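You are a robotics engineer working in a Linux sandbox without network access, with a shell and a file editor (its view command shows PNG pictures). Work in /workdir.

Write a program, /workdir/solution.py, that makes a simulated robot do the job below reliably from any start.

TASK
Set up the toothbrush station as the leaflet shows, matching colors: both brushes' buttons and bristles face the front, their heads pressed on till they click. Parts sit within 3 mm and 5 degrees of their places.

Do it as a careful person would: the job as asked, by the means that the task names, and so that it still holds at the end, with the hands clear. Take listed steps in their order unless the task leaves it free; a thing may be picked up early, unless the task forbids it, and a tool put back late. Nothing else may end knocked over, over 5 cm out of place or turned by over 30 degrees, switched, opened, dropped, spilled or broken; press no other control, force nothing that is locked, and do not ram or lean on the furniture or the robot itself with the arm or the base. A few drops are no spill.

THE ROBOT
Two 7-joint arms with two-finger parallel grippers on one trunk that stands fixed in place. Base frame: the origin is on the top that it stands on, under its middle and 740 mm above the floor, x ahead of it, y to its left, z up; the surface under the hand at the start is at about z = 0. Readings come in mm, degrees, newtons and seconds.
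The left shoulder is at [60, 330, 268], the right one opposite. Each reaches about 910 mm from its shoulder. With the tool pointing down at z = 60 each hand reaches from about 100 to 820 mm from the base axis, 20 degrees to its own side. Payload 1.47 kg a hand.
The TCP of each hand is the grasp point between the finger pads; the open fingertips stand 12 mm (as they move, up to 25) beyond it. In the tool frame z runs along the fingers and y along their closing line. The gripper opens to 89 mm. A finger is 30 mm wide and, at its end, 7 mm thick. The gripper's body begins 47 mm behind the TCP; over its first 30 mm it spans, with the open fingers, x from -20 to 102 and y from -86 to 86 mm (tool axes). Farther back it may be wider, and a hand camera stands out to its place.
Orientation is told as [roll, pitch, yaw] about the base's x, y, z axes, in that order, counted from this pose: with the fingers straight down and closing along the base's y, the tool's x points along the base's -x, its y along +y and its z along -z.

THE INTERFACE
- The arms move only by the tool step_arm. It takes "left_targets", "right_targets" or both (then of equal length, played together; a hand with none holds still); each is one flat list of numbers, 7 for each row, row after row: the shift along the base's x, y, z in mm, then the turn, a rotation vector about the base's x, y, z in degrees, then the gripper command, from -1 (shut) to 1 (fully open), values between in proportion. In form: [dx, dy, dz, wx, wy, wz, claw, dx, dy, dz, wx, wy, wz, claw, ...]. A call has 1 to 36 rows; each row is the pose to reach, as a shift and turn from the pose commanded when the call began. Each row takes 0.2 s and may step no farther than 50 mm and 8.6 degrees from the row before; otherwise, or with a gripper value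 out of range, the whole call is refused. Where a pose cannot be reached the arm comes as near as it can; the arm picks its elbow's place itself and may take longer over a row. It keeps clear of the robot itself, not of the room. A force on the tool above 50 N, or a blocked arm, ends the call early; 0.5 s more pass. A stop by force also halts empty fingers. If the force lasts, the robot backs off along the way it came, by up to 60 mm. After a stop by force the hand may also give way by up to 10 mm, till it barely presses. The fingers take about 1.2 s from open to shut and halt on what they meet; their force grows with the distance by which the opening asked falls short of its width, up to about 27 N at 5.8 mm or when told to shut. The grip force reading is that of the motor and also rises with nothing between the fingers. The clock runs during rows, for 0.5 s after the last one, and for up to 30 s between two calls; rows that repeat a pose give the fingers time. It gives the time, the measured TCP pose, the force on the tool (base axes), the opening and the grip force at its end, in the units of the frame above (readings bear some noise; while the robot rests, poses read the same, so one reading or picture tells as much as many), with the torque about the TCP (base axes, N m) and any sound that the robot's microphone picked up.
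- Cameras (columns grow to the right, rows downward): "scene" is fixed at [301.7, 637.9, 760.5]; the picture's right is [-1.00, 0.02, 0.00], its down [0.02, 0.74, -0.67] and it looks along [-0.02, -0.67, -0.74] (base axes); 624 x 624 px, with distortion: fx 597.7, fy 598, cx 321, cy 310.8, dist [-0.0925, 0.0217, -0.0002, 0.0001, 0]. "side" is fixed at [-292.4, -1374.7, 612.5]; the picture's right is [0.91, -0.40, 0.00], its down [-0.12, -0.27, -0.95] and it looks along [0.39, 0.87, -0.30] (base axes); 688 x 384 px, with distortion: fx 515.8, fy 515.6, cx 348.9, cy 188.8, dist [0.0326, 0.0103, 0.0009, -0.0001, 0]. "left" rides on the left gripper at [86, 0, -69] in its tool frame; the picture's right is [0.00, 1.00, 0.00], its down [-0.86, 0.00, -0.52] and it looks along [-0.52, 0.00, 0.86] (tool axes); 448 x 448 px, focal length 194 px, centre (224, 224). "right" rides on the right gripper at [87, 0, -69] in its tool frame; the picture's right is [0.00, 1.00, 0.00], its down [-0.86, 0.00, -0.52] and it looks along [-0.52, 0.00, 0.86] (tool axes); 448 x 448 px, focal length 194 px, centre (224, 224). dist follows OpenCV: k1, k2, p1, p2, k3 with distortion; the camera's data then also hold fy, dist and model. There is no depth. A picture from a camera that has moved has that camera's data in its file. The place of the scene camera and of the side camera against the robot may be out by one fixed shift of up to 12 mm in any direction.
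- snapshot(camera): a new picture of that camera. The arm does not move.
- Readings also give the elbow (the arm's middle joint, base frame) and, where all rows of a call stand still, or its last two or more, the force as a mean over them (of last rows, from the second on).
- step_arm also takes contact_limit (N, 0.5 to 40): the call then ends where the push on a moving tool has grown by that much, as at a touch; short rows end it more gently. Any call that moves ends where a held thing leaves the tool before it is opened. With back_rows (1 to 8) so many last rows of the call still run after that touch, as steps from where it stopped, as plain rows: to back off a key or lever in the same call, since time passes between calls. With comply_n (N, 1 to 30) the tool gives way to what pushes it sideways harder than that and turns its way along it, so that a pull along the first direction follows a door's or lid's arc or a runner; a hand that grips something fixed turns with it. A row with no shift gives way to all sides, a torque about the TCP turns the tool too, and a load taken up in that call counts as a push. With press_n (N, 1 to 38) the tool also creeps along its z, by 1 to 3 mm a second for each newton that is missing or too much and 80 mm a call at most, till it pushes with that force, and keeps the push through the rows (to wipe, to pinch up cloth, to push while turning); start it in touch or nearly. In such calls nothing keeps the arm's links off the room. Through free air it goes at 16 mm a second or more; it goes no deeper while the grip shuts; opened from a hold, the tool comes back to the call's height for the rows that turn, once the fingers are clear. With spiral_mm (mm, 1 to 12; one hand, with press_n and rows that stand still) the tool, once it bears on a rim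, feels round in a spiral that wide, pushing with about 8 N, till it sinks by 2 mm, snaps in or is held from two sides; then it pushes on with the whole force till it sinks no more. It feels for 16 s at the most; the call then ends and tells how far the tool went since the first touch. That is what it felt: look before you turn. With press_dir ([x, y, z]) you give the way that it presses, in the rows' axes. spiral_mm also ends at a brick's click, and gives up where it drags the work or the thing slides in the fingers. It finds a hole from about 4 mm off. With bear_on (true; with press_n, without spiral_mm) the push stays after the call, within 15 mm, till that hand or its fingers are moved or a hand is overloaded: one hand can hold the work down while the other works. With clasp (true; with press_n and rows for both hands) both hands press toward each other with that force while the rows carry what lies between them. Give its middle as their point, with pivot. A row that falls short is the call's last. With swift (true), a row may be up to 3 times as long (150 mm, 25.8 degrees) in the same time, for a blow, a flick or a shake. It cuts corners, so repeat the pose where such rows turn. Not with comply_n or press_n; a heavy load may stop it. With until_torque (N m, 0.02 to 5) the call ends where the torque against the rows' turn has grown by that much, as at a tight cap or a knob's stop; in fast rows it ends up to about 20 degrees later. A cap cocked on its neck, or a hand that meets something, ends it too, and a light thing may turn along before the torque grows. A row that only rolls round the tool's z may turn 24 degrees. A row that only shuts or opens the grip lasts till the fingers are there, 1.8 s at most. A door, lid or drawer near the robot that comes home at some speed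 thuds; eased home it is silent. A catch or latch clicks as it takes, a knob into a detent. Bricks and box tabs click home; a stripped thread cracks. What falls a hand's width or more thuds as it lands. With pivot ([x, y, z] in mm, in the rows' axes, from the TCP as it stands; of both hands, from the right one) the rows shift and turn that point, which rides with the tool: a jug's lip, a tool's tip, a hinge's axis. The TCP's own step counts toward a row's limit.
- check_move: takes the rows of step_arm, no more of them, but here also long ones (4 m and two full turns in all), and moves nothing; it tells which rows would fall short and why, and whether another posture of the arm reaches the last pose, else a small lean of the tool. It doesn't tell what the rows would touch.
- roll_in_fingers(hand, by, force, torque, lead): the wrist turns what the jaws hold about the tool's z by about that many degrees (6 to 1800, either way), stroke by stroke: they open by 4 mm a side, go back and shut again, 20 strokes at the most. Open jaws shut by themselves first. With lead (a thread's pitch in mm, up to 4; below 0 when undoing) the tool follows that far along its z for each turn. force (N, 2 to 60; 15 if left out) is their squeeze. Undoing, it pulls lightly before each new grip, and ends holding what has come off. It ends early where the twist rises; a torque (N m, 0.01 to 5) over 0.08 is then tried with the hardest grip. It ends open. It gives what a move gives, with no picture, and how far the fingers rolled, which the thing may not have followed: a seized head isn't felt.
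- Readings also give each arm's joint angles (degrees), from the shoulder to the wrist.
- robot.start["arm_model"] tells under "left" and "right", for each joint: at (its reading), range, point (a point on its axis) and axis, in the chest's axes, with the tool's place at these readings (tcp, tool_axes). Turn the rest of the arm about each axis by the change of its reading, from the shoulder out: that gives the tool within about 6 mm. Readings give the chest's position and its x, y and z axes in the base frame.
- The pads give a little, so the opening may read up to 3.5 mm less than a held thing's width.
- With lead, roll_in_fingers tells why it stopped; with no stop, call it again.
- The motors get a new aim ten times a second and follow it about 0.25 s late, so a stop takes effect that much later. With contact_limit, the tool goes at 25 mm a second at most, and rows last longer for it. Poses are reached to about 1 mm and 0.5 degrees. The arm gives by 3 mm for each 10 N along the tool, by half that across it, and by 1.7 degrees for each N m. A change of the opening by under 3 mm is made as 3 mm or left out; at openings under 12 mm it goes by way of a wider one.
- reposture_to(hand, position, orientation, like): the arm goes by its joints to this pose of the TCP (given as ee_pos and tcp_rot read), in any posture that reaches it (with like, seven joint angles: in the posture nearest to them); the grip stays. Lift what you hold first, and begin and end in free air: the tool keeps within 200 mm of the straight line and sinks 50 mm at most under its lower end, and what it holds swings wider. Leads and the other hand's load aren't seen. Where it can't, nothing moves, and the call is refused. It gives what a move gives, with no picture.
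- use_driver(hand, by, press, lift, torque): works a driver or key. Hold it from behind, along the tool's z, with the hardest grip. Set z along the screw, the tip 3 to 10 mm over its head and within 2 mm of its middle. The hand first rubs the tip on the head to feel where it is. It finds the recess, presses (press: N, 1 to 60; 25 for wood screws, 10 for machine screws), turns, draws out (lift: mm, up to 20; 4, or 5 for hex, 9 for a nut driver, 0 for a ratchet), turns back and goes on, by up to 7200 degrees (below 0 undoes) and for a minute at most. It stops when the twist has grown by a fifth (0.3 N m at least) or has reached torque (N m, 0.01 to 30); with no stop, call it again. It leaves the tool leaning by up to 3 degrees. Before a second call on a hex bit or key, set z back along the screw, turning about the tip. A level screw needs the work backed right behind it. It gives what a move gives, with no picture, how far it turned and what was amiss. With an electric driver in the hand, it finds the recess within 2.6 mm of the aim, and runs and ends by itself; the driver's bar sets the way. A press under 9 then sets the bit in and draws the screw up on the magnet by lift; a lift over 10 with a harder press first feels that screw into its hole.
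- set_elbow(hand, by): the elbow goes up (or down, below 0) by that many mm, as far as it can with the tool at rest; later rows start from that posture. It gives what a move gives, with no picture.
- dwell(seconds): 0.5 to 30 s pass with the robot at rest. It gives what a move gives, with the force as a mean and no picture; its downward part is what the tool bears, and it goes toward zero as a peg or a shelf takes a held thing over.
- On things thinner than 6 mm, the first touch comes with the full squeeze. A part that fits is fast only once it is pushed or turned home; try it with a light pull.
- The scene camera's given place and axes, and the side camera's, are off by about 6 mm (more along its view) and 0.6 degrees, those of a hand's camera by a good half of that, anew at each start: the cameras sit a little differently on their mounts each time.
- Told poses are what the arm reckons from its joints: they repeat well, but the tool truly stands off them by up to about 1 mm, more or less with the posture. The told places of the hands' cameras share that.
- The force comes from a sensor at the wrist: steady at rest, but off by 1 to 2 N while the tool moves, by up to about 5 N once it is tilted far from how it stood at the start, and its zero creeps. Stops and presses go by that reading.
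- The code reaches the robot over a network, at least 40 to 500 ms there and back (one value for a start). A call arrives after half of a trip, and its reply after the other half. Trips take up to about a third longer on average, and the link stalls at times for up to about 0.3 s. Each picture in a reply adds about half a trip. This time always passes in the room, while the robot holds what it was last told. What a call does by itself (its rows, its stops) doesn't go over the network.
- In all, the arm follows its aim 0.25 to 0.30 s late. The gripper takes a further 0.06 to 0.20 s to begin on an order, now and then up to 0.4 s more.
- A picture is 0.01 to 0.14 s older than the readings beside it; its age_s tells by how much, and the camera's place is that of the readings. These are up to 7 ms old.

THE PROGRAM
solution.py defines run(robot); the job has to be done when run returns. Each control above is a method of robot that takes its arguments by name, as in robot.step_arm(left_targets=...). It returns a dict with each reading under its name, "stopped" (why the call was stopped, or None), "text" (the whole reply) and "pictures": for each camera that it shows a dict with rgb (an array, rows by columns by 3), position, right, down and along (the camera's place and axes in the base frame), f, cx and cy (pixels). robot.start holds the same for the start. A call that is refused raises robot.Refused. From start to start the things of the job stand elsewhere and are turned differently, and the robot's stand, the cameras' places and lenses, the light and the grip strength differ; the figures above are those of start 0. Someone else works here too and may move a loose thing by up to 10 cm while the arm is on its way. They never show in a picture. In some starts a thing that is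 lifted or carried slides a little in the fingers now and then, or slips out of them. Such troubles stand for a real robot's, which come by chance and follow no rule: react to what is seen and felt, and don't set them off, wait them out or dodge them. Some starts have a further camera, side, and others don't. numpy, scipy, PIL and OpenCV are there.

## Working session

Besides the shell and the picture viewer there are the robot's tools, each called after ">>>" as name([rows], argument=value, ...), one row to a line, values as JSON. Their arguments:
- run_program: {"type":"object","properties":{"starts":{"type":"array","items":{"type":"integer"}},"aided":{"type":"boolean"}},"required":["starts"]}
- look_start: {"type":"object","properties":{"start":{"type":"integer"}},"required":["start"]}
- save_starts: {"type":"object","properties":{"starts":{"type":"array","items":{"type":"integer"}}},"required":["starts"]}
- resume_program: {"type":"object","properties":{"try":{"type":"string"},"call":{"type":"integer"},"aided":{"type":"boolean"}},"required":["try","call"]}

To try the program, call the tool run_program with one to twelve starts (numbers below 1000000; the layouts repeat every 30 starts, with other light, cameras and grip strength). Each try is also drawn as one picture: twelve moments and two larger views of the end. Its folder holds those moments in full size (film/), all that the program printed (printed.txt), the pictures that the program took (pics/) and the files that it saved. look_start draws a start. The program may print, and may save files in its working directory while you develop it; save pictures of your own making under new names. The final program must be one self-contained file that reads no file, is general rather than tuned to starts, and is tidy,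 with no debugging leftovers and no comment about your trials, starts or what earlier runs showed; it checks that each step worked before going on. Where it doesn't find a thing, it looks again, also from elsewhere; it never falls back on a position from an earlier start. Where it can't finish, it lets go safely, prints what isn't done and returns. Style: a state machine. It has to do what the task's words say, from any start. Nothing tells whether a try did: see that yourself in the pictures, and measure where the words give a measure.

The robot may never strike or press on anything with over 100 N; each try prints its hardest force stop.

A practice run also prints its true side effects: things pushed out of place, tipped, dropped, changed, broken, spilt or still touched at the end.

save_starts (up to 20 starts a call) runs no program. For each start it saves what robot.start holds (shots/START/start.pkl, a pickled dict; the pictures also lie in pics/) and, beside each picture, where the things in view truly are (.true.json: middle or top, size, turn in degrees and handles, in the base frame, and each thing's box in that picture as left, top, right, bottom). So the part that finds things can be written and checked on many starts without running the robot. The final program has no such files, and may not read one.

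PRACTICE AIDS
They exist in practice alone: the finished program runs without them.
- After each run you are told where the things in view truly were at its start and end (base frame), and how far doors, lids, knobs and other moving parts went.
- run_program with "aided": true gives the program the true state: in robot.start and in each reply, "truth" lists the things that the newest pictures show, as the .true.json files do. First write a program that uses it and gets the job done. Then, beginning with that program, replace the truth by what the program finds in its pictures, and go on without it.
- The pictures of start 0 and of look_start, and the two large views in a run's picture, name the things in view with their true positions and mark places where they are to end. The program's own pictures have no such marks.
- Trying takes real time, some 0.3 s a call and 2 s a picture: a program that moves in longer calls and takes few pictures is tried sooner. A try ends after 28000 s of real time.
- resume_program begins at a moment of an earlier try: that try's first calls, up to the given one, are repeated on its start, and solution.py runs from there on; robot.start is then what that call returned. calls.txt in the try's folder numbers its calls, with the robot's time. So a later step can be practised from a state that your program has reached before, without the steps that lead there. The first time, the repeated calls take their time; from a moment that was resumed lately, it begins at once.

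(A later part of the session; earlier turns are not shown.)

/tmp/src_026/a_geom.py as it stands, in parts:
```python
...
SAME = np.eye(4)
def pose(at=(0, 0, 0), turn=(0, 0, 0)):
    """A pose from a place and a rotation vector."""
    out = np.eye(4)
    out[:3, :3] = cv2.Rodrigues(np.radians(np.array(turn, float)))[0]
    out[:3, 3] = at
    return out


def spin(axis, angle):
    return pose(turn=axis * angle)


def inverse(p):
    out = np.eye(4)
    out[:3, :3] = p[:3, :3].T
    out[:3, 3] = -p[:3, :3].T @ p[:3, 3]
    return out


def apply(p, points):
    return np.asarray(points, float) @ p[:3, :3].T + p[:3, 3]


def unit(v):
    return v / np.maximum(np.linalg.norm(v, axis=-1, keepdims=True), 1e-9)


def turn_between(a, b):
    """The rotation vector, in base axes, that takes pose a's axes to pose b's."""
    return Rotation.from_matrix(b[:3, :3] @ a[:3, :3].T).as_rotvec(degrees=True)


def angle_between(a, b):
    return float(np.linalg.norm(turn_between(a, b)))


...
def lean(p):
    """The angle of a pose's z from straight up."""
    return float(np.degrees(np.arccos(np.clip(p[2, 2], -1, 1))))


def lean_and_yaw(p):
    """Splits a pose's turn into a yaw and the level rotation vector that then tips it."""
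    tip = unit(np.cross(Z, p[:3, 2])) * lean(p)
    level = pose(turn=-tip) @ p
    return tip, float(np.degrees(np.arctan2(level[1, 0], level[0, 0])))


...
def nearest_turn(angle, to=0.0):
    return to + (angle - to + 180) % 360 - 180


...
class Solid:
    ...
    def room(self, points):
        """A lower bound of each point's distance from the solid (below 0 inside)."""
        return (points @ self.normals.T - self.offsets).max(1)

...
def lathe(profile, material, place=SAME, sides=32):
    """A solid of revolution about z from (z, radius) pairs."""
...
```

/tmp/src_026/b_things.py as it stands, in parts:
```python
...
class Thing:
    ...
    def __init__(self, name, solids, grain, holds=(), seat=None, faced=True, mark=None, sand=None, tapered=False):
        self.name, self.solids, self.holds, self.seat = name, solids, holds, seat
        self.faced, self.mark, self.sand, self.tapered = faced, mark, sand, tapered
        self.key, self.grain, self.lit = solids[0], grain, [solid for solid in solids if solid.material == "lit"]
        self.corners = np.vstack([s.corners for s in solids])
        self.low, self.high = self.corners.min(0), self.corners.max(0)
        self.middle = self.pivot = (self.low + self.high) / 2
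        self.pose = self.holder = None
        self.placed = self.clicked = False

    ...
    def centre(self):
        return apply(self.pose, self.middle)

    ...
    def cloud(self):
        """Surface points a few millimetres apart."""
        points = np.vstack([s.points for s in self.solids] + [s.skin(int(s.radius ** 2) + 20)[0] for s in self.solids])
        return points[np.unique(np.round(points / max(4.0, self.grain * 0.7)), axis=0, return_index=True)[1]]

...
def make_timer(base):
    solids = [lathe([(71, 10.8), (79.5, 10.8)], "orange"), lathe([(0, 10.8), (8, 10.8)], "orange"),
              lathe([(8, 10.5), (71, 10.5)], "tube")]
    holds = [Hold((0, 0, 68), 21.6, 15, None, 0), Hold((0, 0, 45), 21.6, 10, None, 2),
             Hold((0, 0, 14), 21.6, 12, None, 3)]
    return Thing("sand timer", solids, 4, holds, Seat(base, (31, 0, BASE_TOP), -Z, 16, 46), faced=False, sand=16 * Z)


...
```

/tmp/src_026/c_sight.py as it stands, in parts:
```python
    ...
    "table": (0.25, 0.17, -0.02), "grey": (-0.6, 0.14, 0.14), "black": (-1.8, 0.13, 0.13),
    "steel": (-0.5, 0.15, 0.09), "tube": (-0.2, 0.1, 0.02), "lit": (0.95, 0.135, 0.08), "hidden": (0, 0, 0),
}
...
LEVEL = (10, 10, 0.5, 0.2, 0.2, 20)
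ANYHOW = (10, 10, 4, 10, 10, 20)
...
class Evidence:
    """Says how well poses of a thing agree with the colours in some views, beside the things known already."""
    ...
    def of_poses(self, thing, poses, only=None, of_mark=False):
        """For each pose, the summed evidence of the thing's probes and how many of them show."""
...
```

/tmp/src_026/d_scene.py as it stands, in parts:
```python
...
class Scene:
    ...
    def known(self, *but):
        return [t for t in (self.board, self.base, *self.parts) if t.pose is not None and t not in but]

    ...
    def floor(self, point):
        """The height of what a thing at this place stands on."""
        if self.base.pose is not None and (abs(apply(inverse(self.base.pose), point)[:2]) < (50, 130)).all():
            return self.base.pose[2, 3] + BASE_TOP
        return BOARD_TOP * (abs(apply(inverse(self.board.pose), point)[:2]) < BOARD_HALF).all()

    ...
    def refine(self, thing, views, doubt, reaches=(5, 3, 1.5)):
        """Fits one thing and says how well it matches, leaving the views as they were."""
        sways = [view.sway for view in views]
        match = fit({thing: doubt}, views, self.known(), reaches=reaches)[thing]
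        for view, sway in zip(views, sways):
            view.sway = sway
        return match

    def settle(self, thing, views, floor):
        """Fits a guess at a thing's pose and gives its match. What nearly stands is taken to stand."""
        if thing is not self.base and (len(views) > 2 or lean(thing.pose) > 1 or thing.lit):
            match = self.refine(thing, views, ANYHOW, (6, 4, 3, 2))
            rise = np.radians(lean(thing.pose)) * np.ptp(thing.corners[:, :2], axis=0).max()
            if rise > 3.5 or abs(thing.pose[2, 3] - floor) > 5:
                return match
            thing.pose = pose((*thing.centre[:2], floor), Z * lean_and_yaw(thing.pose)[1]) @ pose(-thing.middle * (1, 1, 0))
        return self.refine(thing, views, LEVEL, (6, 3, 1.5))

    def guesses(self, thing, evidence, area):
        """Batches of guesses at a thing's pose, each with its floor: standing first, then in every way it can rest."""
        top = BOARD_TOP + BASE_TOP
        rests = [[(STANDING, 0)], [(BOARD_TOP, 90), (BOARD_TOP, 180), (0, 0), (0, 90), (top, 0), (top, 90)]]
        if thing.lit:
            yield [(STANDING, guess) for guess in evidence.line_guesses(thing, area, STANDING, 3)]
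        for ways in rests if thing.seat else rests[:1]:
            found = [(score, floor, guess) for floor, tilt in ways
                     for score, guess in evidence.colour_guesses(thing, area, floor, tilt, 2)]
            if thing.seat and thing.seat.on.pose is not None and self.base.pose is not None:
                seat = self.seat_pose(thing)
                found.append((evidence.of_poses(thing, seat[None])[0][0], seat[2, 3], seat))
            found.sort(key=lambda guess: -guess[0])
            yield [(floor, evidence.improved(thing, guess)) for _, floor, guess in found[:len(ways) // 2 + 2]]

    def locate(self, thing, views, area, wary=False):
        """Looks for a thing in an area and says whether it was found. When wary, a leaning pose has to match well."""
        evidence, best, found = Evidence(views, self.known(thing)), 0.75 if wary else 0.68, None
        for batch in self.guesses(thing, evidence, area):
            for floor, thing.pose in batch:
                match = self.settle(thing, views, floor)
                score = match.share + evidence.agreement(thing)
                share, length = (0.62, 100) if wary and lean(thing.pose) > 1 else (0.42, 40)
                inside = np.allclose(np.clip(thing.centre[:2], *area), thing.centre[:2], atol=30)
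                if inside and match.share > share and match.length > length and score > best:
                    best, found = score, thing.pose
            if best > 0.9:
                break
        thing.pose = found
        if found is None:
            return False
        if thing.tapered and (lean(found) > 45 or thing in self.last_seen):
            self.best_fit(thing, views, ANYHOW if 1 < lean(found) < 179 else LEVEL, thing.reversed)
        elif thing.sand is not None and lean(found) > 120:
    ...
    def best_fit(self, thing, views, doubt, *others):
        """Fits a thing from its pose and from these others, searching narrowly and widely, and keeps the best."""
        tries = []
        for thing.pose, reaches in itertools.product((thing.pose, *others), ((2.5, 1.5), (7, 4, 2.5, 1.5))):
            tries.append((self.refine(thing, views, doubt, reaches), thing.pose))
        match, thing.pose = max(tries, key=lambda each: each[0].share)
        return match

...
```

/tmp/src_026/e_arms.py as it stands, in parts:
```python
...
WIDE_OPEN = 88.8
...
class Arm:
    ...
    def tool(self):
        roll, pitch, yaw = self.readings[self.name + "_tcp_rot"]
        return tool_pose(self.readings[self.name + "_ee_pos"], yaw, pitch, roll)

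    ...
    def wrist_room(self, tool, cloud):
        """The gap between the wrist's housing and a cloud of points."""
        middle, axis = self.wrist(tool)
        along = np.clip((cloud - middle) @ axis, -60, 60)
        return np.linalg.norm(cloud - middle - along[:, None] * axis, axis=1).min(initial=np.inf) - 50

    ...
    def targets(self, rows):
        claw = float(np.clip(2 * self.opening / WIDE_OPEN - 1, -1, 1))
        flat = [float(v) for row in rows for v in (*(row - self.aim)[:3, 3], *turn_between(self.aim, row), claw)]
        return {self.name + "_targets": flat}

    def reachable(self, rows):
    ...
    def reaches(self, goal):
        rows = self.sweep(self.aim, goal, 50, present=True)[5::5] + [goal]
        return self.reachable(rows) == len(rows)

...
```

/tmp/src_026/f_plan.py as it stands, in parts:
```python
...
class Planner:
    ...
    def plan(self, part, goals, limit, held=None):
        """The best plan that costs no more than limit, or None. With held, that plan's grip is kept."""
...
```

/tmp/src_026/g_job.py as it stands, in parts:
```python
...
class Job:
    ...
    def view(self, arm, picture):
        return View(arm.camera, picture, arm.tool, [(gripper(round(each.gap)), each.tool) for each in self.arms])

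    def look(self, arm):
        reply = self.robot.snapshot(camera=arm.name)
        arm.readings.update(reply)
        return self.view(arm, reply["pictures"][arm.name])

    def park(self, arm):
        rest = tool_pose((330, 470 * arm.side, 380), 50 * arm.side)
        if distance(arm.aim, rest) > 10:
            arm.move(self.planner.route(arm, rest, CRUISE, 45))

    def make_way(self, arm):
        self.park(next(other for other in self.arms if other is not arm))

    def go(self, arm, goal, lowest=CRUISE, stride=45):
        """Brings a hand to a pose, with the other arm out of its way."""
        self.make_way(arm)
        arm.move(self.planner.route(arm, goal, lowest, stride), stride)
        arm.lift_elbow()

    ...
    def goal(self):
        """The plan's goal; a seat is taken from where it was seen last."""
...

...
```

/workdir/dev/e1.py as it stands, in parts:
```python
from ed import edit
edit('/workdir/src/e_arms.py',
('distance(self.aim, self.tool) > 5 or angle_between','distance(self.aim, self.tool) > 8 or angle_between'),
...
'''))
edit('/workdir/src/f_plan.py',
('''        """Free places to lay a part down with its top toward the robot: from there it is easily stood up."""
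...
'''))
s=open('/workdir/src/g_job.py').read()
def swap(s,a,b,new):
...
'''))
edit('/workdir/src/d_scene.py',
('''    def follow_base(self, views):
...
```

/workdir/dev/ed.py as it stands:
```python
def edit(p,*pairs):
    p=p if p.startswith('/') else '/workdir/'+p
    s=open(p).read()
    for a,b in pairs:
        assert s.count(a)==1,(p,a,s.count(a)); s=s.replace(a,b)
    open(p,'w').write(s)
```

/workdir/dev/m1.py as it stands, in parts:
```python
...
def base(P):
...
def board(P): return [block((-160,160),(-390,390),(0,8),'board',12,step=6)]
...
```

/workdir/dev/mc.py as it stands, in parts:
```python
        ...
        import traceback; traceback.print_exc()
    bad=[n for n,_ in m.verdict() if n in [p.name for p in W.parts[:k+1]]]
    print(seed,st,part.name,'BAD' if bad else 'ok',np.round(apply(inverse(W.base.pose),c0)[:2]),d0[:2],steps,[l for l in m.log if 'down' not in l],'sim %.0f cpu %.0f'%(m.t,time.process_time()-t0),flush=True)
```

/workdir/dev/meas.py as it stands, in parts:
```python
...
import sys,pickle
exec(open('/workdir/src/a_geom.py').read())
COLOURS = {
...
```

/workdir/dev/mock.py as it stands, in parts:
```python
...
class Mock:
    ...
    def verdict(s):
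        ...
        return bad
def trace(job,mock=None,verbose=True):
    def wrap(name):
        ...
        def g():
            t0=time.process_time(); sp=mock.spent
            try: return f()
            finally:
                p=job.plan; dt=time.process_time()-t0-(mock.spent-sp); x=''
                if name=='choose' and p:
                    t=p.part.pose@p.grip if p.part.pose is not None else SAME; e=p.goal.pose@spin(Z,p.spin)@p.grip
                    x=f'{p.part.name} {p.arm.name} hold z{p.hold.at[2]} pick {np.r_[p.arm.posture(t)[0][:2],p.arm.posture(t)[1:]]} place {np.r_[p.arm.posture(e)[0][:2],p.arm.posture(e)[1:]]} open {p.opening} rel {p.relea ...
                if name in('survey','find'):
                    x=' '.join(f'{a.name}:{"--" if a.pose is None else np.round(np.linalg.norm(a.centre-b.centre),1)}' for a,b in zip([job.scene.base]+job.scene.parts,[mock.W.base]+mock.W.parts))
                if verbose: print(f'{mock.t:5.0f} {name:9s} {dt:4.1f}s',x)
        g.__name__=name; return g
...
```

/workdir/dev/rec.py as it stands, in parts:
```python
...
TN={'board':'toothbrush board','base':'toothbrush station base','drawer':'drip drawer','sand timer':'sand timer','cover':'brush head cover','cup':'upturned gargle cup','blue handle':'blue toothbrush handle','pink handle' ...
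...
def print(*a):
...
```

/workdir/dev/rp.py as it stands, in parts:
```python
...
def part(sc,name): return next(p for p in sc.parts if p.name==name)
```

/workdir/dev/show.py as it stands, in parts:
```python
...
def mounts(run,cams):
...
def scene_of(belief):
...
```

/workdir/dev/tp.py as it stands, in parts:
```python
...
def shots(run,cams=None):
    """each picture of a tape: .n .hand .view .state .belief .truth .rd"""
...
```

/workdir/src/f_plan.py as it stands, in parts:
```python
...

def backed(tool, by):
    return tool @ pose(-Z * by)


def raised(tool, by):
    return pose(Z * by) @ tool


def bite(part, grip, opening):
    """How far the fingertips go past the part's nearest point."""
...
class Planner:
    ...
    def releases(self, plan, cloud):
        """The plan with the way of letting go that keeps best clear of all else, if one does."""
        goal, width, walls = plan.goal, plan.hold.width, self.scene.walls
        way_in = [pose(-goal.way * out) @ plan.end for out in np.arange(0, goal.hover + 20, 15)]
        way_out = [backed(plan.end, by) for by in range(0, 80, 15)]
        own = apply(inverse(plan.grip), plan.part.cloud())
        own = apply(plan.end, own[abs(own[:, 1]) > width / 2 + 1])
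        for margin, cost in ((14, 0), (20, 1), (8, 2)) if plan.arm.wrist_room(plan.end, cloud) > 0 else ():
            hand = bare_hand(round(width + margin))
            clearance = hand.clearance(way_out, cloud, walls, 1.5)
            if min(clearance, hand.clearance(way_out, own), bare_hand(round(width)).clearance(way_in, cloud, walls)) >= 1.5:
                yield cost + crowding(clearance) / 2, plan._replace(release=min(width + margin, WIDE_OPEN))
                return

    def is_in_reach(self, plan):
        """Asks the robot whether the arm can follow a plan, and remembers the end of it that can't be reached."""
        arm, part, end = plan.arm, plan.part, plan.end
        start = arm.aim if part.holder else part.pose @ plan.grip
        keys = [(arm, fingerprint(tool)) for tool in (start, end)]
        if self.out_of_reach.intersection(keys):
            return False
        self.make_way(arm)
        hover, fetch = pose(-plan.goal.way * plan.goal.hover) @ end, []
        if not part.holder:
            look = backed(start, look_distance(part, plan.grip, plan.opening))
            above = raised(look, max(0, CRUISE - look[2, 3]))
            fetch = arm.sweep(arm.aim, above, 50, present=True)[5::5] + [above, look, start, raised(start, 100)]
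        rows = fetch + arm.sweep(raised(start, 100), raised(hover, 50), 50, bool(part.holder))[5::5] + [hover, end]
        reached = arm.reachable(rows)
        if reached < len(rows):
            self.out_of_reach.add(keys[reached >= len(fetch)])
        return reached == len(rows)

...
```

```bash
cd /workdir/dev; cat > /tmp/p1.py <<'EOF'
from ed import edit
edit('src/e_arms.py',
('''        claw = float(np.clip(2 * self.opening / WIDE_OPEN - 1, -1, 1))
        flat = [float(v) for row in rows for v in (*(row - self.aim)[:3, 3], *turn_between(self.aim, row), claw)]
        return {self.name + "_targets": flat}
''','''        """Poses as rows for the robot. A turn that passes half a circle goes on the same way round."""
        claw, turn, flat = np.clip(2 * self.opening / WIDE_OPEN - 1, -1, 1), np.zeros(3), []
        for row in rows:
            short = turn_between(self.aim, row)
            ways = short + np.outer((0, -360, 360), unit(short))
            turn = ways[np.linalg.norm(ways - turn, axis=1).argmin()]
            flat += map(float, (*(row - self.aim)[:3, 3], *turn, claw))
        return {self.name + "_targets": flat}
'''))
edit('src/g_job.py',
('''            self.make_way(arm)
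            if tool is not None and arm.reaches(tool):
                self.go(arm, tool)
                yield self.look(arm)
''','''            if tool is None:
                continue
            self.make_way(arm)
            if not arm.reaches(tool):
                self.park(arm)
            if arm.reaches(tool):
                self.go(arm, tool)
                yield self.look(arm)
'''))
edit('src/c_sight.py',('"tube": (-0.2, 0.1, 0.02)','"tube": (-0.2, 0.06, 0.12)'))
edit('src/b_things.py',
('''    solids = [lathe([(71, 10.8), (79.5, 10.8)], "orange"), lathe([(0, 10.8), (8, 10.8)], "orange"),
              lathe([(8, 10.5), (71, 10.5)], "tube")]
''','''    solids = [lathe([(71, 11), (80, 11)], "orange"), lathe([(0, 11), (9, 11)], "orange"),
              lathe([(9, 9.8), (71, 9.8)], "tube")]
'''),
('''        self.corners = np.vstack([s.corners for s in solids])
''','''        self.corners, self.bulk = np.vstack([s.corners for s in solids]), max(solids, key=lambda s: s.radius)
'''))
edit('src/f_plan.py',
('''def raised(tool, by):
    return pose(Z * by) @ tool


''',''),
('''def backed(tool, by):
    return tool @ pose(-Z * by)


''',''),
('''        way_in = [pose(-goal.way * out) @ plan.end for out in np.arange(0, goal.hover + 20, 15)]
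        way_out = [backed(plan.end, by) for by in range(0, 80, 15)]
        own = apply(inverse(plan.grip), plan.part.cloud())
        own = apply(plan.end, own[abs(own[:, 1]) > width / 2 + 1])
        for margin, cost in ((14, 0), (20, 1), (8, 2)) if plan.arm.wrist_room(plan.end, cloud) > 0 else ():
''','''        end = raised(plan.end, 6 * (lean(goal.pose) > 45))
        way_in = [pose(-goal.way * out) @ end for out in np.arange(0, goal.hover + 20, 15)]
        way_out = [backed(end, by) for by in range(0, 80, 15)]
        own = apply(inverse(plan.grip), plan.part.cloud())
        own = apply(end, own[abs(own[:, 1]) > width / 2 + 1])
        for margin, cost in ((14, 0), (20, 1), (8, 2)) if plan.arm.wrist_room(end, cloud) > 0 else ():
'''),
('''        """The plan with the way of letting go that keeps best clear of all else, if one does."""
''','''        """The plan with the way of letting go that keeps best clear of all else, if one does.

        A part that is laid down may be let go just above the board.
        """
'''))
edit('src/a_geom.py',
('''def inverse(p):''','''def raised(p, by):
    return pose(Z * by) @ p


def backed(p, by):
    return p @ pose(-Z * by)


def inverse(p):'''))
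edit('src/d_scene.py',
('''        """Fits a guess at a thing's pose and gives its match. What nearly stands is taken to stand."""
        if thing is not self.base and (len(views) > 2 or lean(thing.pose) > 1 or thing.lit):
            match = self.refine(thing, views, ANYHOW, (6, 4, 3, 2))
            rise = np.radians(lean(thing.pose)) * np.ptp(thing.corners[:, :2], axis=0).max()
            if rise > 3.5 or abs(thing.pose[2, 3] - floor) > 5:
                return match
            thing.pose = pose((*thing.centre[:2], floor), Z * lean_and_yaw(thing.pose)[1]) @ pose(-thing.middle * (1, 1, 0))
        return self.refine(thing, views, LEVEL, (6, 3, 1.5))
''','''        """Fits a guess at a thing's pose and gives its match.

        What nearly stands is taken to stand, and what dips into its floor is taken to rest on it.
        """
        if thing is not self.base and (len(views) > 2 or lean(thing.pose) > 1 or thing.lit):
            match = self.refine(thing, views, ANYHOW, (6, 4, 3, 2))
            rise = np.radians(lean(thing.pose)) * np.ptp(thing.corners[:, :2], axis=0).max()
            dip = self.floor(thing.centre) - apply(thing.pose, thing.corners)[:, 2].min()
            if rise < 3.5 and abs(thing.pose[2, 3] - floor) < 5:
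                level = pose((*thing.centre[:2], floor), Z * lean_and_yaw(thing.pose)[1])
                thing.pose = level @ pose(-thing.middle * (1, 1, 0))
            elif 1 < dip < 6:
                thing.pose = raised(thing.pose, dip)
            else:
                return match
        return self.refine(thing, views, LEVEL, (6, 3, 1.5))

    def is_possible(self, thing):
        """Whether a part keeps out of the table, the board and the base's body, or the base has kept its heading."""
        if thing is self.base:
            return angle_between(thing.pose, self.last_seen.get(thing, thing.pose)) < 90
        points = apply(thing.pose, thing.cloud())
        rooms = [wall.room(points) for wall in self.walls[:2]]
        if self.base.pose is not None and not thing.slides:
            rooms.append(self.base.bulk.room(apply(inverse(self.base.pose), points)))
        return np.min(rooms) > -6
'''),
('''                if inside and match.share > share and match.length > length and score > best:
''','''                if inside and match.share > share and match.length > length and score > best and self.is_possible(thing):
'''))
EOF
python /tmp/p1.py; sed -n 1,40p lib.py; export OMP_NUM_THREADS=1; python mock.py "[3]" & python mock.py "[14]" ; wait
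```

```text
import sys,pickle,glob,json,os
def source(mods='abcdefg'):
    return ''.join(open(f).read() for f in sorted(glob.glob('/workdir/src/[%s]_*.py'%mods)))
def load(mods='abcdefg'):
    g={}; src=source(mods); f='/tmp/sol_%s_%d.py'%(mods,os.getpid()%4)
    open(f,'w').write(src)
    exec(compile(src,f,'exec'),g); return g
The toothbrush station is set up.
START 3  0 ok [] sim 346 pics 55 calls 115 cpu 28 ['set down drawer']
The toothbrush station is set up.
START 14  0 ok [] sim 375 pics 63 calls 123 cpu 34 ['set down drawer']Traceback (most recent call last):
  File "/tmp/p1.py", line 1, in <module>
    from ed import edit
ModuleNotFoundError: No module named 'ed'
```

```bash
cd /workdir/dev; export OMP_NUM_THREADS=1 PYTHONPATH=/workdir/dev; python /tmp/p1.py;  python mock.py "[3]" & python mock.py "[14]" ; wait; grep -n "check" /workdir/runs/026_start74/log.txt | head -12 | cut -c1-250
```

```text
7:      #2 check right hand would fall short: row 5, 6, 7 (row 5: joint 2, 7 at its end (1 is at the shoulder); short by 7.0 mm and 54.0 degrees; another posture of the arm reaches the last pose)
8:      #3 check right hand would fall short: row 5, 6, 7, 8, 9, 10 (row 5: the arm would meet the robot's body; short by 14.0 mm and 82.0 degrees; another posture of the arm reaches the last pose)
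9:      #4 check right hand would fall short: row 5, 6, 7, 8 (row 5: joint 2, 7 at its end (1 is at the shoulder); short by 25.0 mm and 100.0 degrees; another posture of the arm reaches the last pose)
10:      #5 check right hand would fall short: row 5, 6 (row 5: joint 2, 7 at its end (1 is at the shoulder); short by 31.0 mm and 110.0 degrees; another posture of the arm reaches the last pose)
72:      #47 check right hand would fall short: row 3, 4, 5, 6 (row 3: the arm would meet the other arm; short by 19.0 mm and 3.0 degrees; another posture of the arm reaches the last pose)
73:      #48 check right hand would fall short: row 3, 4, 5, 6 (row 3: the arm would meet the other arm; short by 16.0 mm and 2.0 degrees; another posture of the arm reaches the last pose)
74:      #49 check right hand would fall short: row 3, 4, 5, 6, 7 (row 3: the arm would meet the other arm; short by 22.0 mm and 3.0 degrees; another posture of the arm reaches the last pose)
75:      #50 check right hand would fall short: row 3, 4, 5, 6, 7 (row 3: the arm would meet the other arm; short by 22.0 mm and 3.0 degrees; another posture of the arm reaches the last pose)
785:      #395 check left hand would fall short: row 5, 6, 7, 8, 13, 14, 15, 16 (row 5: joint 2, 7 at its end (1 is at the shoulder); short by 1.0 mm and 105.0 degrees; another posture of the arm reaches the last pose)
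786:      #396 check left hand would fall short: row 5, 6, 7, 8, 9, 10, 11, 12, 13, 14 (row 5: joint 2, 7 at its end (1 is at the shoulder); short by 0.0 mm and 106.0 degrees; another posture of the arm reaches the last pose)
787:      #397 check left hand would fall short: row 5, 6, 7, 8, 9, 10, 11, 12, 13, 14 (row 5: joint 7 at its end (1 is at the shoulder); short by 0.0 mm and 106.0 degrees; another posture of the arm reaches the last pose)
788:      #398 check left hand would fall short: row 5, 6, 7, 8, 13, 14, 15, 16 (row 5: joint 2, 7 at its end (1 is at the shoulder); short by 0.0 mm and 107.0 degrees; another posture of the arm reaches the last pose)Traceback (most recent call last):
Traceback (most recent call last):
  File "/workdir/dev/mock.py", line 2, in <module>
    from dv import *
  File "/workdir/dev/dv.py", line 5, in <module>
    G=load(); globals().update(G)
  File "/workdir/dev/lib.py", line 7, in load
    exec(compile(src,f,'exec'),g); return g
    ~~~~^^^^^^^^^^^^^^^^^^^^^^^^^
  File "/tmp/sol_abcdefg_2.py", line 9, in <module>
    import cv2
ModuleNotFoundError: No module named 'cv2'
  File "/workdir/dev/mock.py", line 2, in <module>
    from dv import *
  File "/workdir/dev/dv.py", line 5, in <module>
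    G=load(); globals().update(G)
  File "/workdir/dev/lib.py", line 7, in load
    exec(compile(src,f,'exec'),g); return g
    ~~~~^^^^^^^^^^^^^^^^^^^^^^^^^
  File "/tmp/sol_abcdefg_1.py", line 9, in <module>
    import cv2
ModuleNotFoundError: No module named 'cv2'
```

```bash
cd /workdir/dev; export OMP_NUM_THREADS=1; grep -c is_possible ../src/d_scene.py;  python mock.py "[3]" & python mock.py "[14]" ; wait; sed -n 60,82p /workdir/runs/026_start74/log.txt | cut -c1-200
```

```text
2
The toothbrush station is set up.
START 3  0 ok [] sim 334 pics 52 calls 108 cpu 28 ['set down drawer']
The toothbrush station is set up.
START 14  0 ok [] sim 381 pics 63 calls 123 cpu 35 ['set down drawer']
        sand timer err [ 0.7  0.3 -0.3] lean 0.0/0
        yellow head err [-3.2 -0.9 -0.2] yaw 3.7 lean 0.1/0
        green head err [ 0.5  0.  -0.4] yaw -6.1 lean 0.0/0
        cover err [1.6 4.3 3.1] lean 2.3/0
        cup err [-0.6  0.7  0.8] lean 0.1/0
        pink handle err [-0.   0.8  0.6] yaw -0.8 lean 0.1/0
        blue handle err [-0.1  0.7  0.6] yaw -1.2 lean 0.2/0
        blue head err [-3.7 -3.9 -0.3] yaw 2.4 lean 0.1/0
        pink head err [ 0.1 -3.2 -1. ] yaw 1.0 lean 2.4/0
        mounts [[0.09, 0.73, -0.27, -0.06, 0.02, 0.04], [-1.42, -3.43, 1.06, -0.02, 0.17, 0.55]]
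        fits base:0.80/735 base:0.79/739 yellow head:0.20/59 yellow head:0.34/58 base:0.82/7091 base:0.76/7111 yellow head:0.82/426 yellow head:0.75/429 yellow head:0.00/0 yellow head:0.00/0 blue head
      #46 l rows 22 lim None at [330.0, 470.5, 380.1] [-0.1, -0.1, 50.1] miss [0.  0.5 0.1] F [-0.2, 0.1, 0.1] gap 88.8 elb 536 J7 -145  
      #47 check right hand would fall short: row 3, 4, 5, 6 (row 3: the arm would meet the other arm; short by 19.0 mm and 3.0 degrees; another posture of the arm reaches the last pose)
      #48 check right hand would fall short: row 3, 4, 5, 6 (row 3: the arm would meet the other arm; short by 16.0 mm and 2.0 degrees; another posture of the arm reaches the last pose)
      #49 check right hand would fall short: row 3, 4, 5, 6, 7 (row 3: the arm would meet the other arm; short by 22.0 mm and 3.0 degrees; another posture of the arm reaches the last pose)
      #50 check right hand would fall short: row 3, 4, 5, 6, 7 (row 3: the arm would meet the other arm; short by 22.0 mm and 3.0 degrees; another posture of the arm reaches the last pose)
   86   521 CHOOSE    0.4s drawer right hold z10 pick [   6.3  -12.1 -136.   223.8  367.9] place [   0.    -9.9 -179.9  246.5  253.1] open 32 rel 30 ASIDE
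      #52 r rows 23 lim None at [120.2, 113.1, 225.0] [4.5, 12.3, -132.8] miss [  7.2 -18.4 120.5] F [-0.3, -0.1, -1.2] gap 32.3 elb 329 J7 -10  
   92   544 APPROACH  0.0s drawer err [-0.9 -0.2  0.2] yaw 0.7 lean 4.9/6 | base err [0.4 1.9 1.4] yaw 0.1 lean 0.1/0
      #53 r rows 20 lim None at [329.5, -470.7, 379.4] [-0.2, 0.0, -50.3] miss [-0.5 -0.7 -0.6] F [-0.3, -0.1, -0.3] gap 32.3 elb 539 J7 -147  
   96   567 RECOVER   0.0s 
   96   568 CHOOSE    0.1s drawer right hold z10 pick [ -0.7  -4.9  43.7  40.3 401.6] place [ -0.    0.1   0.1  59.6 274.2] open 32 rel 30 ASIDE
      #55 r rows 23 lim None at [124.2, 142.3, 105.9] [-3.9, -3.1, 44.0] miss [-0.3 -0.4 -0.2] F [-0.9, 0.0, -0.5] gap 32.3 elb 523 J7 -114  
```

```bash
cd /workdir/dev; export OMP_NUM_THREADS=1; grep BAD /tmp/mc1.log | cut -c1-260; python mc.py 37 38 v 2>&1 | cut -c1-200 | head -70
```

```text
8 21 green head BAD [  -5. -148.] [1.  0.2] ['cover:up', '-', '-', '-'] [] sim 87 cpu 22
18 26 cover BAD [  27. -196.] [ 1. -0.] ['up', 'seat', 'seat', 'seat', 'seat', 'seat', 'seat'] ['FELL SHORT [ 407.8 -299.9  121.5]', 'FELL SHORT [ 424.2 -299.9  149.5]'] sim 78 cpu 21
19 17 cover BAD [ -78. -137.] [ 0.6 -0.8] ['-', '-', '-'] [] sim 70 cpu 30
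23 1 blue handle BAD [ 69. 193.] [ 0.4 -0.9] ['up', 'seat', 'seat'] ['FELL SHORT [394.4 248.7 117.4]', 'FELL SHORT [406.5 237.6 144.6]'] sim 73 cpu 17
25 15 yellow head BAD [-137. -163.] [ 0.2 -1. ] [] [] sim 143 cpu 16
37 4 blue handle BAD [ 90. 206.] [ 1. -0.] ['lay', 'up', 'seat', 'seat'] [] sim 106 cpu 16
57 1 blue handle BAD [ 25. 155.] [-1.   0.2] ['up', 'seat', 'seat', 'seat', 'seat'] [] sim 81 cpu 13
62 13 pink handle BAD [-113.  -13.] [ 0.3 -0.9] ['up', 'seat', 'seat', 'seat', 'seat', 'seat', 'seat', 'seat', 'seat', 'seat'] [] sim 99 cpu 18
75 19 yellow head BAD [-113. -115.] [-0.6 -0.8] [] [] sim 142 cpu 16
90 19 cover BAD [ -18. -171.] [-0.9  0.3] ['-', '-', '-'] [] sim 68 cpu 29
95 13 cup BAD [-42. 196.] [-0.9  0.4] ['up', 'up', 'up', 'up', 'up', 'up', 'up', 'up', 'up', 'up'] ['FELL SHORT [306.7 207.5 449.9]', 'FELL SHORT [295.5 194.3 449.9]', 'FELL SHORT [306.5 207.4 450.3]', 'FELL SHORT [295.6 194.1 450.1]', 'FELL SHORT [306.6 207.5
100 23 blue head BAD [-70. -92.] [0. 1.] ['-', '-', '-'] [] sim 69 cpu 24
107 3 pink handle BAD [-28. 160.] [0.9 0.5] ['lay', 'up', 'seat', 'seat'] [] sim 103 cpu 14
112 5 yellow head BAD [ -68. -149.] [-1.  -0.2] ['green :up', 'cover:up', '-', '-', '-'] [] sim 327 cpu 58
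116 7 yellow head BAD [ -62. -117.] [ 0.4 -0.9] [] [] sim 142 cpu 16
    0 choose     0.0s 
   17 find       1.5s base:0.0 drawer:0.0 sand timer:0.0 yellow head:0.0 green head:0.0 cover:0.0 cup:0.0 pink handle:0.0 blue handle:0.8 blue head:0.0 pink head:0.0
   17 choose     5.5s blue handle left hold z66 pick [  1.5  -0.3  -1.5  13.7 348.7] place [  0.    1.5  90.   96.2 352.1] open 44 rel 42 ASIDE
   27 approach   0.4s 
   31 grasp      0.0s 
   37 carry      0.1s 
   37 align      0.2s 
   40 insert     0.0s 
      MOCK laid down blue handle
   43 release    0.0s 
   44 verify     0.2s 
   44 choose     0.9s blue handle left hold z66 pick [-45.1  -1.6  89.2  70.3 363.6] place [ 45.   -0.   90.  117.9 402.2] open 44 rel 42 ASIDE
   51 approach   0.3s 
   57 grasp      0.0s 
   62 carry      0.0s 
   62 align      0.2s 
   65 insert     0.0s 
      MOCK set down blue handle
   68 release    0.0s 
   68 verify     0.2s 
   69 choose     0.7s blue handle left hold z128 pick [ -0.1   0.  241.3 245.5 366.5] place [ -0.   -0.  -30.   11.2 381.4] open 40.4 rel 38.4 SEAT
   78 approach   0.4s 
   78 choose     0.6s blue handle left hold z128 pick [ -0.1  -0.  266.4 270.5 366.3] place [ -0.   -0.  -30.   11.2 381.4] open 40.4 rel 38.4 SEAT
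   83 approach   0.4s 
   88 grasp      0.0s 
  100 carry      0.2s 
  100 align      0.3s 
  104 insert     0.0s 
  107 release    0.0s 
  107 verify     0.3s 
  107 choose     0.0s blue handle left hold z128 pick [ -0.1  -0.1 -34.9   6.2 381.3] place [ -0.   -0.  -30.   11.2 381.4] open 40.4 rel 38.4 SEAT
37 4 blue handle BAD [ 90. 206.] [ 1. -0.] ['lay', 'up', 'seat', 'seat'] [] sim 107 cpu 17
```

```bash
cd /workdir/dev; export OMP_NUM_THREADS=1; python - <<'EOF'
from ed import edit
edit('dev/mc.py',("bad=[n for n,_ in m.verdict() if n in [p.name for p in W.parts[:k+1]]]","bad=[(n,o) for n,o in m.verdict() if n in [p.name for p in W.parts[:k+1]]]"),("'BAD' if bad else 'ok',","'BAD %s'%bad if bad else 'ok',"))
edit('dev/mock.py',("                if verbose: print(f'{mock.t:5.0f}","""                if name in('approach','align','verify','find') and p and p.part.pose is not None:
                    w=next(q for q in mock.W.parts if q.name==p.part.name); d=inverse(w.pose)@(p.part.holder.tool if p.part.holder else SAME)@p.part.pose; x+=f' | {p.part.name} err {apply(d,w.middle)-w.middle} lean {lean(d):.1f} spin {lean_and_yaw(d)[1]:.1f}'
                if verbose: print(f'{mock.t:5.0f}"""))
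EOF
for s in 37 62; do python mc.py $s $((s+1)) v 2>&1 | grep -E 'approach|align|verify|find|BAD|ok|choose' | sed 's/base:.*pink head:[0-9.]*//' | cut -c1-170 > /tmp/o$s & done; wait; cat /tmp/o37 /tmp/o62
```

```text
    0 choose     0.0s 
   17 find       1.6s 
   17 choose     5.1s blue handle left hold z66 pick [  1.5  -0.3  -1.5  13.7 348.7] place [  0.    1.5  90.   96.2 352.1] open 44 rel 42 ASIDE
   27 approach   0.3s  | blue handle err [0.6 0.1 0.2] lean 0.2 spin -88.5
   37 align      0.2s  | blue handle err [ 0.4 -0.   0.1] lean 0.1 spin -88.7
   44 verify     0.2s  | blue handle err [ 0.5 -0.3  0.4] lean 0.1 spin -92.2
   44 choose     0.9s blue handle left hold z66 pick [-45.1  -1.6  89.2  70.3 363.6] place [ 45.   -0.   90.  117.9 402.2] open 44 rel 42 ASIDE
   51 approach   0.3s  | blue handle err [0.4 0.5 0.4] lean 0.2 spin -92.2
   62 align      0.2s  | blue handle err [0.2 0.2 0. ] lean 0.4 spin -92.6
   68 verify     0.2s  | blue handle err [ 0.6 -0.  -0. ] lean 0.1 spin -91.3
   69 choose     0.7s blue handle left hold z128 pick [ -0.1   0.  241.3 245.5 366.5] place [ -0.   -0.  -30.   11.2 381.4] open 40.4 rel 38.4 SEAT
   78 approach   0.4s  | blue handle err [0.5 0.3 0.1] lean 0.1 spin -66.2
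   78 choose     0.7s blue handle left hold z128 pick [ -0.1  -0.  266.4 270.5 366.3] place [ -0.   -0.  -30.   11.2 381.4] open 40.4 rel 38.4 SEAT
   83 approach   0.4s  | blue handle err [0.4 0.3 0. ] lean 0.1 spin -64.2
  100 align      0.4s  | blue handle err [ 0.2  0.2 -0. ] lean 0.0 spin -64.0
  107 verify     0.3s  | blue handle err [ 0.4  0.1 -0. ] lean 0.1 spin -68.9
  107 choose     0.0s blue handle left hold z128 pick [ -0.1  -0.1 -34.9   6.2 381.3] place [ -0.   -0.  -30.   11.2 381.4] open 40.4 rel 38.4 SEAT
37 4 blue handle BAD [('blue handle', array([ 0. ,  0.3,  0. , 64. ]))] [ 90. 206.] [ 1. -0.] ['lay', 'up', 'seat', 'seat'] [] sim 107 cpu 17
    0 choose     0.0s 
   17 find       1.9s 
   17 choose     2.6s pink handle right hold z66 pick [ 27.9  10.5 -71.7 118.2 312.8] place [  58.    15.5 -255.   305.7  353.3] open 44 rel 42 ASIDE
   25 approach   0.4s  | pink handle err [-0.3 -0.7 -0.7] lean 0.3 spin 73.8
   39 align      0.2s  | pink handle err [ 0.4  0.2 -0.9] lean 0.7 spin 73.8
   46 verify     0.2s  | pink handle err [ 0.2 -0.5 -0.2] lean 0.1 spin 68.1
   55 choose     0.5s pink handle left hold z128 pick [  0.1   0.   -5.6  25.9 201.3] place [ -0.    0.   -0.   42.2 387.5] open 40.4 rel 38.4 SEAT
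   61 approach   0.4s  | pink handle err [ 0.1  0.5 -0.1] lean 0.0 spin 113.9
   61 choose     0.4s pink handle left hold z128 pick [  0.    0.   40.3  71.5 201.5] place [ -0.    0.   -0.   42.2 387.5] open 40.4 rel 38.4 SEAT
   67 approach   0.4s  | pink handle err [ 0.9 -0.3 -0.1] lean 0.0 spin 156.8
   67 choose     0.4s pink handle left hold z128 pick [ -0.   -0.   83.1 114.6 201.2] place [ -0.    0.   -0.   42.2 387.5] open 40.4 rel 38.4 SEAT
   73 approach   0.4s  | pink handle err [ 0.2 -0.4  0. ] lean 0.1 spin -167.9
   73 choose     0.5s pink handle left hold z128 pick [ -0.1  -0.  118.4 149.7 200.5] place [ -0.    0.   -0.   42.2 387.5] open 40.4 rel 38.4 SEAT
   78 approach   0.3s  | pink handle err [ 0.6  0.3 -0.1] lean 0.1 spin -132.4
   79 choose     0.5s pink handle left hold z128 pick [  0.   -0.1 153.9 185.4 201.2] place [ -0.    0.   -0.   42.2 387.5] open 40.4 rel 38.4 SEAT
   84 approach   0.4s  | pink handle err [ 0.5  0.6 -0.2] lean 0.0 spin -73.9
   85 choose     0.5s pink handle left hold z128 pick [ -0.    0.  212.4 243.7 201.6] place [ -0.    0.   -0.   42.2 387.5] open 40.4 rel 38.4 SEAT
   90 approach   0.4s  | pink handle err [-0.3 -0.3 -0.1] lean 0.0 spin -36.0
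   91 choose     0.5s pink handle left hold z128 pick [ -0.    0.  250.3 281.6 200.8] place [ -0.    0.   -0.   42.2 387.5] open 40.4 rel 38.4 SEAT
   94 approach   0.1s  | pink handle err [ 0.4 -0.   0. ] lean 0.1 spin -0.1
   94 choose     0.5s pink handle left hold z128 pick [  0.   -0.1 286.2 317.7 201.2] place [ -0.    0.   -0.   42.2 387.5] open 40.4 rel 38.4 SEAT
  100 approach   0.4s  | pink handle err [-0.   0.1 -0. ] lean 0.0 spin -0.1
  117 align      0.3s  | pink handle err [-0.1 -0.  -0.3] lean 0.1 spin -0.3
  124 verify     0.3s  | pink handle err [ 0.4  0.4 -0.2] lean 0.1 spin -0.2
  124 choose     0.0s pink handle left hold z128 pick [ -0.    0.1   0.1  42.2 387.9] place [ -0.    0.   -0.   42.2 387.5] open 40.4 rel 38.4 SEAT
62 13 pink handle ok [-113.  -13.] [ 0.3 -0.9] ['up', 'seat', 'seat', 'seat', 'seat', 'seat', 'seat', 'seat', 'seat'] [] sim 124 cpu 21
```

```bash
cd /workdir/dev; export OMP_NUM_THREADS=1; cat > ev_mark.py <<'EOF'
"""mark scores of standing handles in close views"""
from show import *
rows=[]
for run in sys.argv[1:]:
    S,cams=shots(run); mounts(run,cams)
    for s in S:
        if not s.belief or s.state not in('approach','verify','find'): continue
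        for nm in('pink handle','blue handle'):
            t=s.truth.get(TN[nm]); b=s.belief[nm]
            if not t or b[0] is None or b[1] or t.get('tilt',0)>2: continue
            if np.linalg.norm(np.array(t['centre'])[:2]-s.view.tool[:2,3])>40: continue
            sc=scene_of(s.belief); th=next(p for p in sc.parts if p.name==nm)
            if np.linalg.norm(th.centre-t['centre'])>5: continue
            th.pose=pose(th.pose[:3,3],Z*(t['yaw']+90)); ev=Evidence([s.view],sc.known(th)); sc.best_fit(th,[s.view],(10,10,.5,.2,.2,.01))
            poses=th.pose@np.array([spin(Z,a) for a in range(0,360,6)]); sco,cnt=ev.of_poses(th,poses,th.mark,of_mark=True); sm=(2*sco+np.roll(sco,1)+np.roll(sco,-1))/4
            away=nearest_turn(6.*cnt.argmax()); far=np.abs(nearest_turn(np.arange(0,360,6)))>24
            rows.append((abs(away),run[4:],s.n,s.state[:3],nm[:4],cnt.max(),cnt[0],sm[0],sm.max(),nearest_turn(6*sm.argmax()),sm[far].max()))
rows.sort()
for r in rows: print('%3.0f %s #%d %s %s cmax %.2f c0 %.2f s0 %.2f best %.2f at %4.0f  false %.2f'%r)
EOF
python ev_mark.py 026_start61 026_start65 026_start68 026_start74 024_start62 024_start67 024_start72 024_start78 025_start33 025_start39 025_start43 025_start47 > /tmp/mark.txt; wc -l /tmp/mark.txt; awk '$1>25 || NR%4==0' /tmp/mark.txt | cut -c1-110 | head -70
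```

```text
0 /tmp/mark.txtTraceback (most recent call last):
  File "/workdir/dev/ev_mark.py", line 9, in <module>
    t=s.truth.get(TN[nm]); b=s.belief[nm]
                             ~~~~~~~~^^^^
KeyError: 'pink handle'
```

```bash
cd /workdir/dev; export OMP_NUM_THREADS=1; sed -i "s/if not s.belief or s.state/if not s.belief or len(s.belief)<12 or s.state/" ev_mark.py; python ev_mark.py 026_start61 026_start65 026_start68 026_start74 024_start62 024_start67 024_start72 024_start78 025_start33 025_start39 025_start43 025_start47 > /tmp/mark.txt; wc -l /tmp/mark.txt; awk '$1>25 || NR%4==0' /tmp/mark.txt | cut -c1-110 | head -70
```

```text
93 /tmp/mark.txt
  0 start43 #73 app blue cmax 0.10 c0 0.10 s0 0.06 best 0.06 at    0  false 0.00
  0 start61 #277 fin pink cmax 0.00 c0 0.00 s0 0.00 best 0.00 at    0  false 0.00
  0 start62 #173 app blue cmax 0.00 c0 0.00 s0 0.00 best 0.00 at    0  false 0.00
  0 start67 #106 app blue cmax 0.03 c0 0.03 s0 0.01 best 0.01 at    0  false 0.00
  0 start68 #374 ver blue cmax 0.00 c0 0.00 s0 0.00 best 0.00 at    0  false 0.00
  0 start72 #222 app pink cmax 0.00 c0 0.00 s0 0.00 best 0.00 at    0  false 0.00
 12 start47 #30 app pink cmax 0.04 c0 0.02 s0 0.01 best 0.01 at    0  false 0.00
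 12 start62 #130 app pink cmax 0.03 c0 0.02 s0 0.02 best 0.02 at    6  false 0.00
 12 start65 #334 app pink cmax 0.10 c0 0.09 s0 0.08 best 0.08 at    0  false 0.00
 18 start47 #32 app pink cmax 0.10 c0 0.08 s0 0.07 best 0.07 at    0  false 0.00
 18 start67 #197 ver pink cmax 0.06 c0 0.04 s0 0.03 best 0.03 at    0  false 0.00
 24 start62 #143 app blue cmax 0.03 c0 0.00 s0 0.00 best 0.00 at    0  false 0.00
 30 start43 #121 app blue cmax 0.04 c0 0.00 s0 0.00 best 0.00 at   -6  false 0.00
 30 start61 #238 app blue cmax 0.05 c0 0.00 s0 -0.00 best 0.00 at   -6  false 0.00
 30 start61 #240 app blue cmax 0.12 c0 0.06 s0 0.02 best 0.03 at    6  false 0.00
 30 start61 #248 ver blue cmax 0.11 c0 0.04 s0 0.03 best 0.04 at    6  false 0.00
 30 start62 #153 ver blue cmax 0.07 c0 0.02 s0 0.01 best 0.02 at    6  false 0.00
 30 start65 #345 app blue cmax 0.04 c0 0.00 s0 0.00 best 0.00 at    6  false 0.00
 30 start65 #347 app blue cmax 0.11 c0 0.04 s0 0.03 best 0.03 at    6  false 0.00
 30 start65 #510 app blue cmax 0.04 c0 0.00 s0 0.00 best 0.00 at    0  false 0.00
 30 start65 #512 app blue cmax 0.10 c0 0.04 s0 0.02 best 0.03 at    6  false 0.00
 30 start65 #520 ver blue cmax 0.07 c0 0.00 s0 0.00 best 0.01 at    6  false 0.00
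 30 start67 #200 app blue cmax 0.04 c0 0.00 s0 0.00 best 0.00 at    0  false 0.00
 30 start67 #202 app blue cmax 0.10 c0 0.03 s0 0.02 best 0.02 at    6  false 0.00
 30 start67 #210 ver blue cmax 0.08 c0 0.01 s0 0.01 best 0.02 at    6  false 0.00
 30 start68 #347 app blue cmax 0.05 c0 0.00 s0 0.00 best 0.00 at    0  false 0.00
 30 start68 #349 app blue cmax 0.11 c0 0.05 s0 0.02 best 0.02 at    6  false 0.00
 30 start68 #357 ver blue cmax 0.08 c0 0.02 s0 0.01 best 0.02 at    6  false 0.00
 30 start72 #150 app pink cmax 0.03 c0 0.00 s0 0.00 best 0.00 at    0  false 0.00
 30 start72 #163 app blue cmax 0.03 c0 0.00 s0 0.00 best 0.00 at    0  false 0.00
 30 start72 #165 app blue cmax 0.10 c0 0.03 s0 0.01 best 0.02 at    6  false 0.00
 30 start74 #422 app blue cmax 0.05 c0 0.00 s0 0.00 best 0.00 at    0  false 0.00
 30 start74 #424 app blue cmax 0.12 c0 0.05 s0 0.03 best 0.03 at    6  false 0.00
 30 start74 #443 app blue cmax 0.06 c0 0.01 s0 0.01 best 0.01 at   -6  false 0.00
 30 start74 #445 app blue cmax 0.12 c0 0.06 s0 0.05 best 0.06 at   -6  false 0.00
 30 start74 #453 ver blue cmax 0.10 c0 0.04 s0 0.03 best 0.05 at   -6  false 0.00
 36 start72 #152 app pink cmax 0.09 c0 0.01 s0 0.01 best 0.02 at    6  false 0.00
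 36 start72 #160 ver pink cmax 0.06 c0 0.00 s0 0.00 best 0.00 at    0  false 0.00
 36 start72 #173 ver blue cmax 0.07 c0 0.00 s0 0.00 best 0.01 at   12  false 0.00
 48 start74 #402 app pink cmax 0.03 c0 0.00 s0 0.00 best 0.00 at    0  false 0.00
 72 start33 #43 fin blue cmax 0.09 c0 0.00 s0 0.00 best 0.00 at    0  false 0.00
 78 start43 #118 app blue cmax 0.04 c0 0.00 s0 0.00 best 0.00 at    0  false 0.00
 84 start61 #265 fin blue cmax 0.10 c0 0.00 s0 0.00 best 0.00 at    0  false 0.00
 84 start62 #175 app blue cmax 0.01 c0 0.00 s0 0.00 best 0.00 at    0  false 0.00
 84 start62 #204 app pink cmax 0.01 c0 0.00 s0 0.00 best 0.00 at    0  false 0.00
 90 start67 #226 ver blue cmax 0.08 c0 0.00 s0 0.00 best 0.00 at    0  false 0.00
 90 start72 #195 app blue cmax 0.01 c0 0.00 s0 0.00 best 0.00 at    0  false 0.00
 90 start72 #227 app pink cmax 0.01 c0 0.00 s0 0.00 best 0.00 at    0  false 0.00
108 start65 #420 app blue cmax 0.04 c0 0.00 s0 0.00 best 0.00 at    0  false 0.00
126 start65 #389 app blue cmax 0.04 c0 0.00 s0 0.00 best 0.00 at    0  false 0.00
126 start65 #424 app blue cmax 0.04 c0 0.00 s0 0.00 best 0.00 at    0  false 0.00
144 start65 #451 app blue cmax 0.04 c0 0.00 s0 0.00 best 0.00 at    0  false 0.00
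150 start65 #416 app blue cmax 0.05 c0 0.00 s0 0.00 best 0.00 at    0  false 0.00
150 start65 #478 app blue cmax 0.11 c0 0.00 s0 0.00 best 0.00 at    0  false 0.00
156 start65 #476 app blue cmax 0.05 c0 0.00 s0 0.00 best 0.00 at    0  false 0.00
174 start61 #268 fin blue cmax 0.15 c0 0.00 s0 0.00 best 0.00 at    0  false 0.00
```

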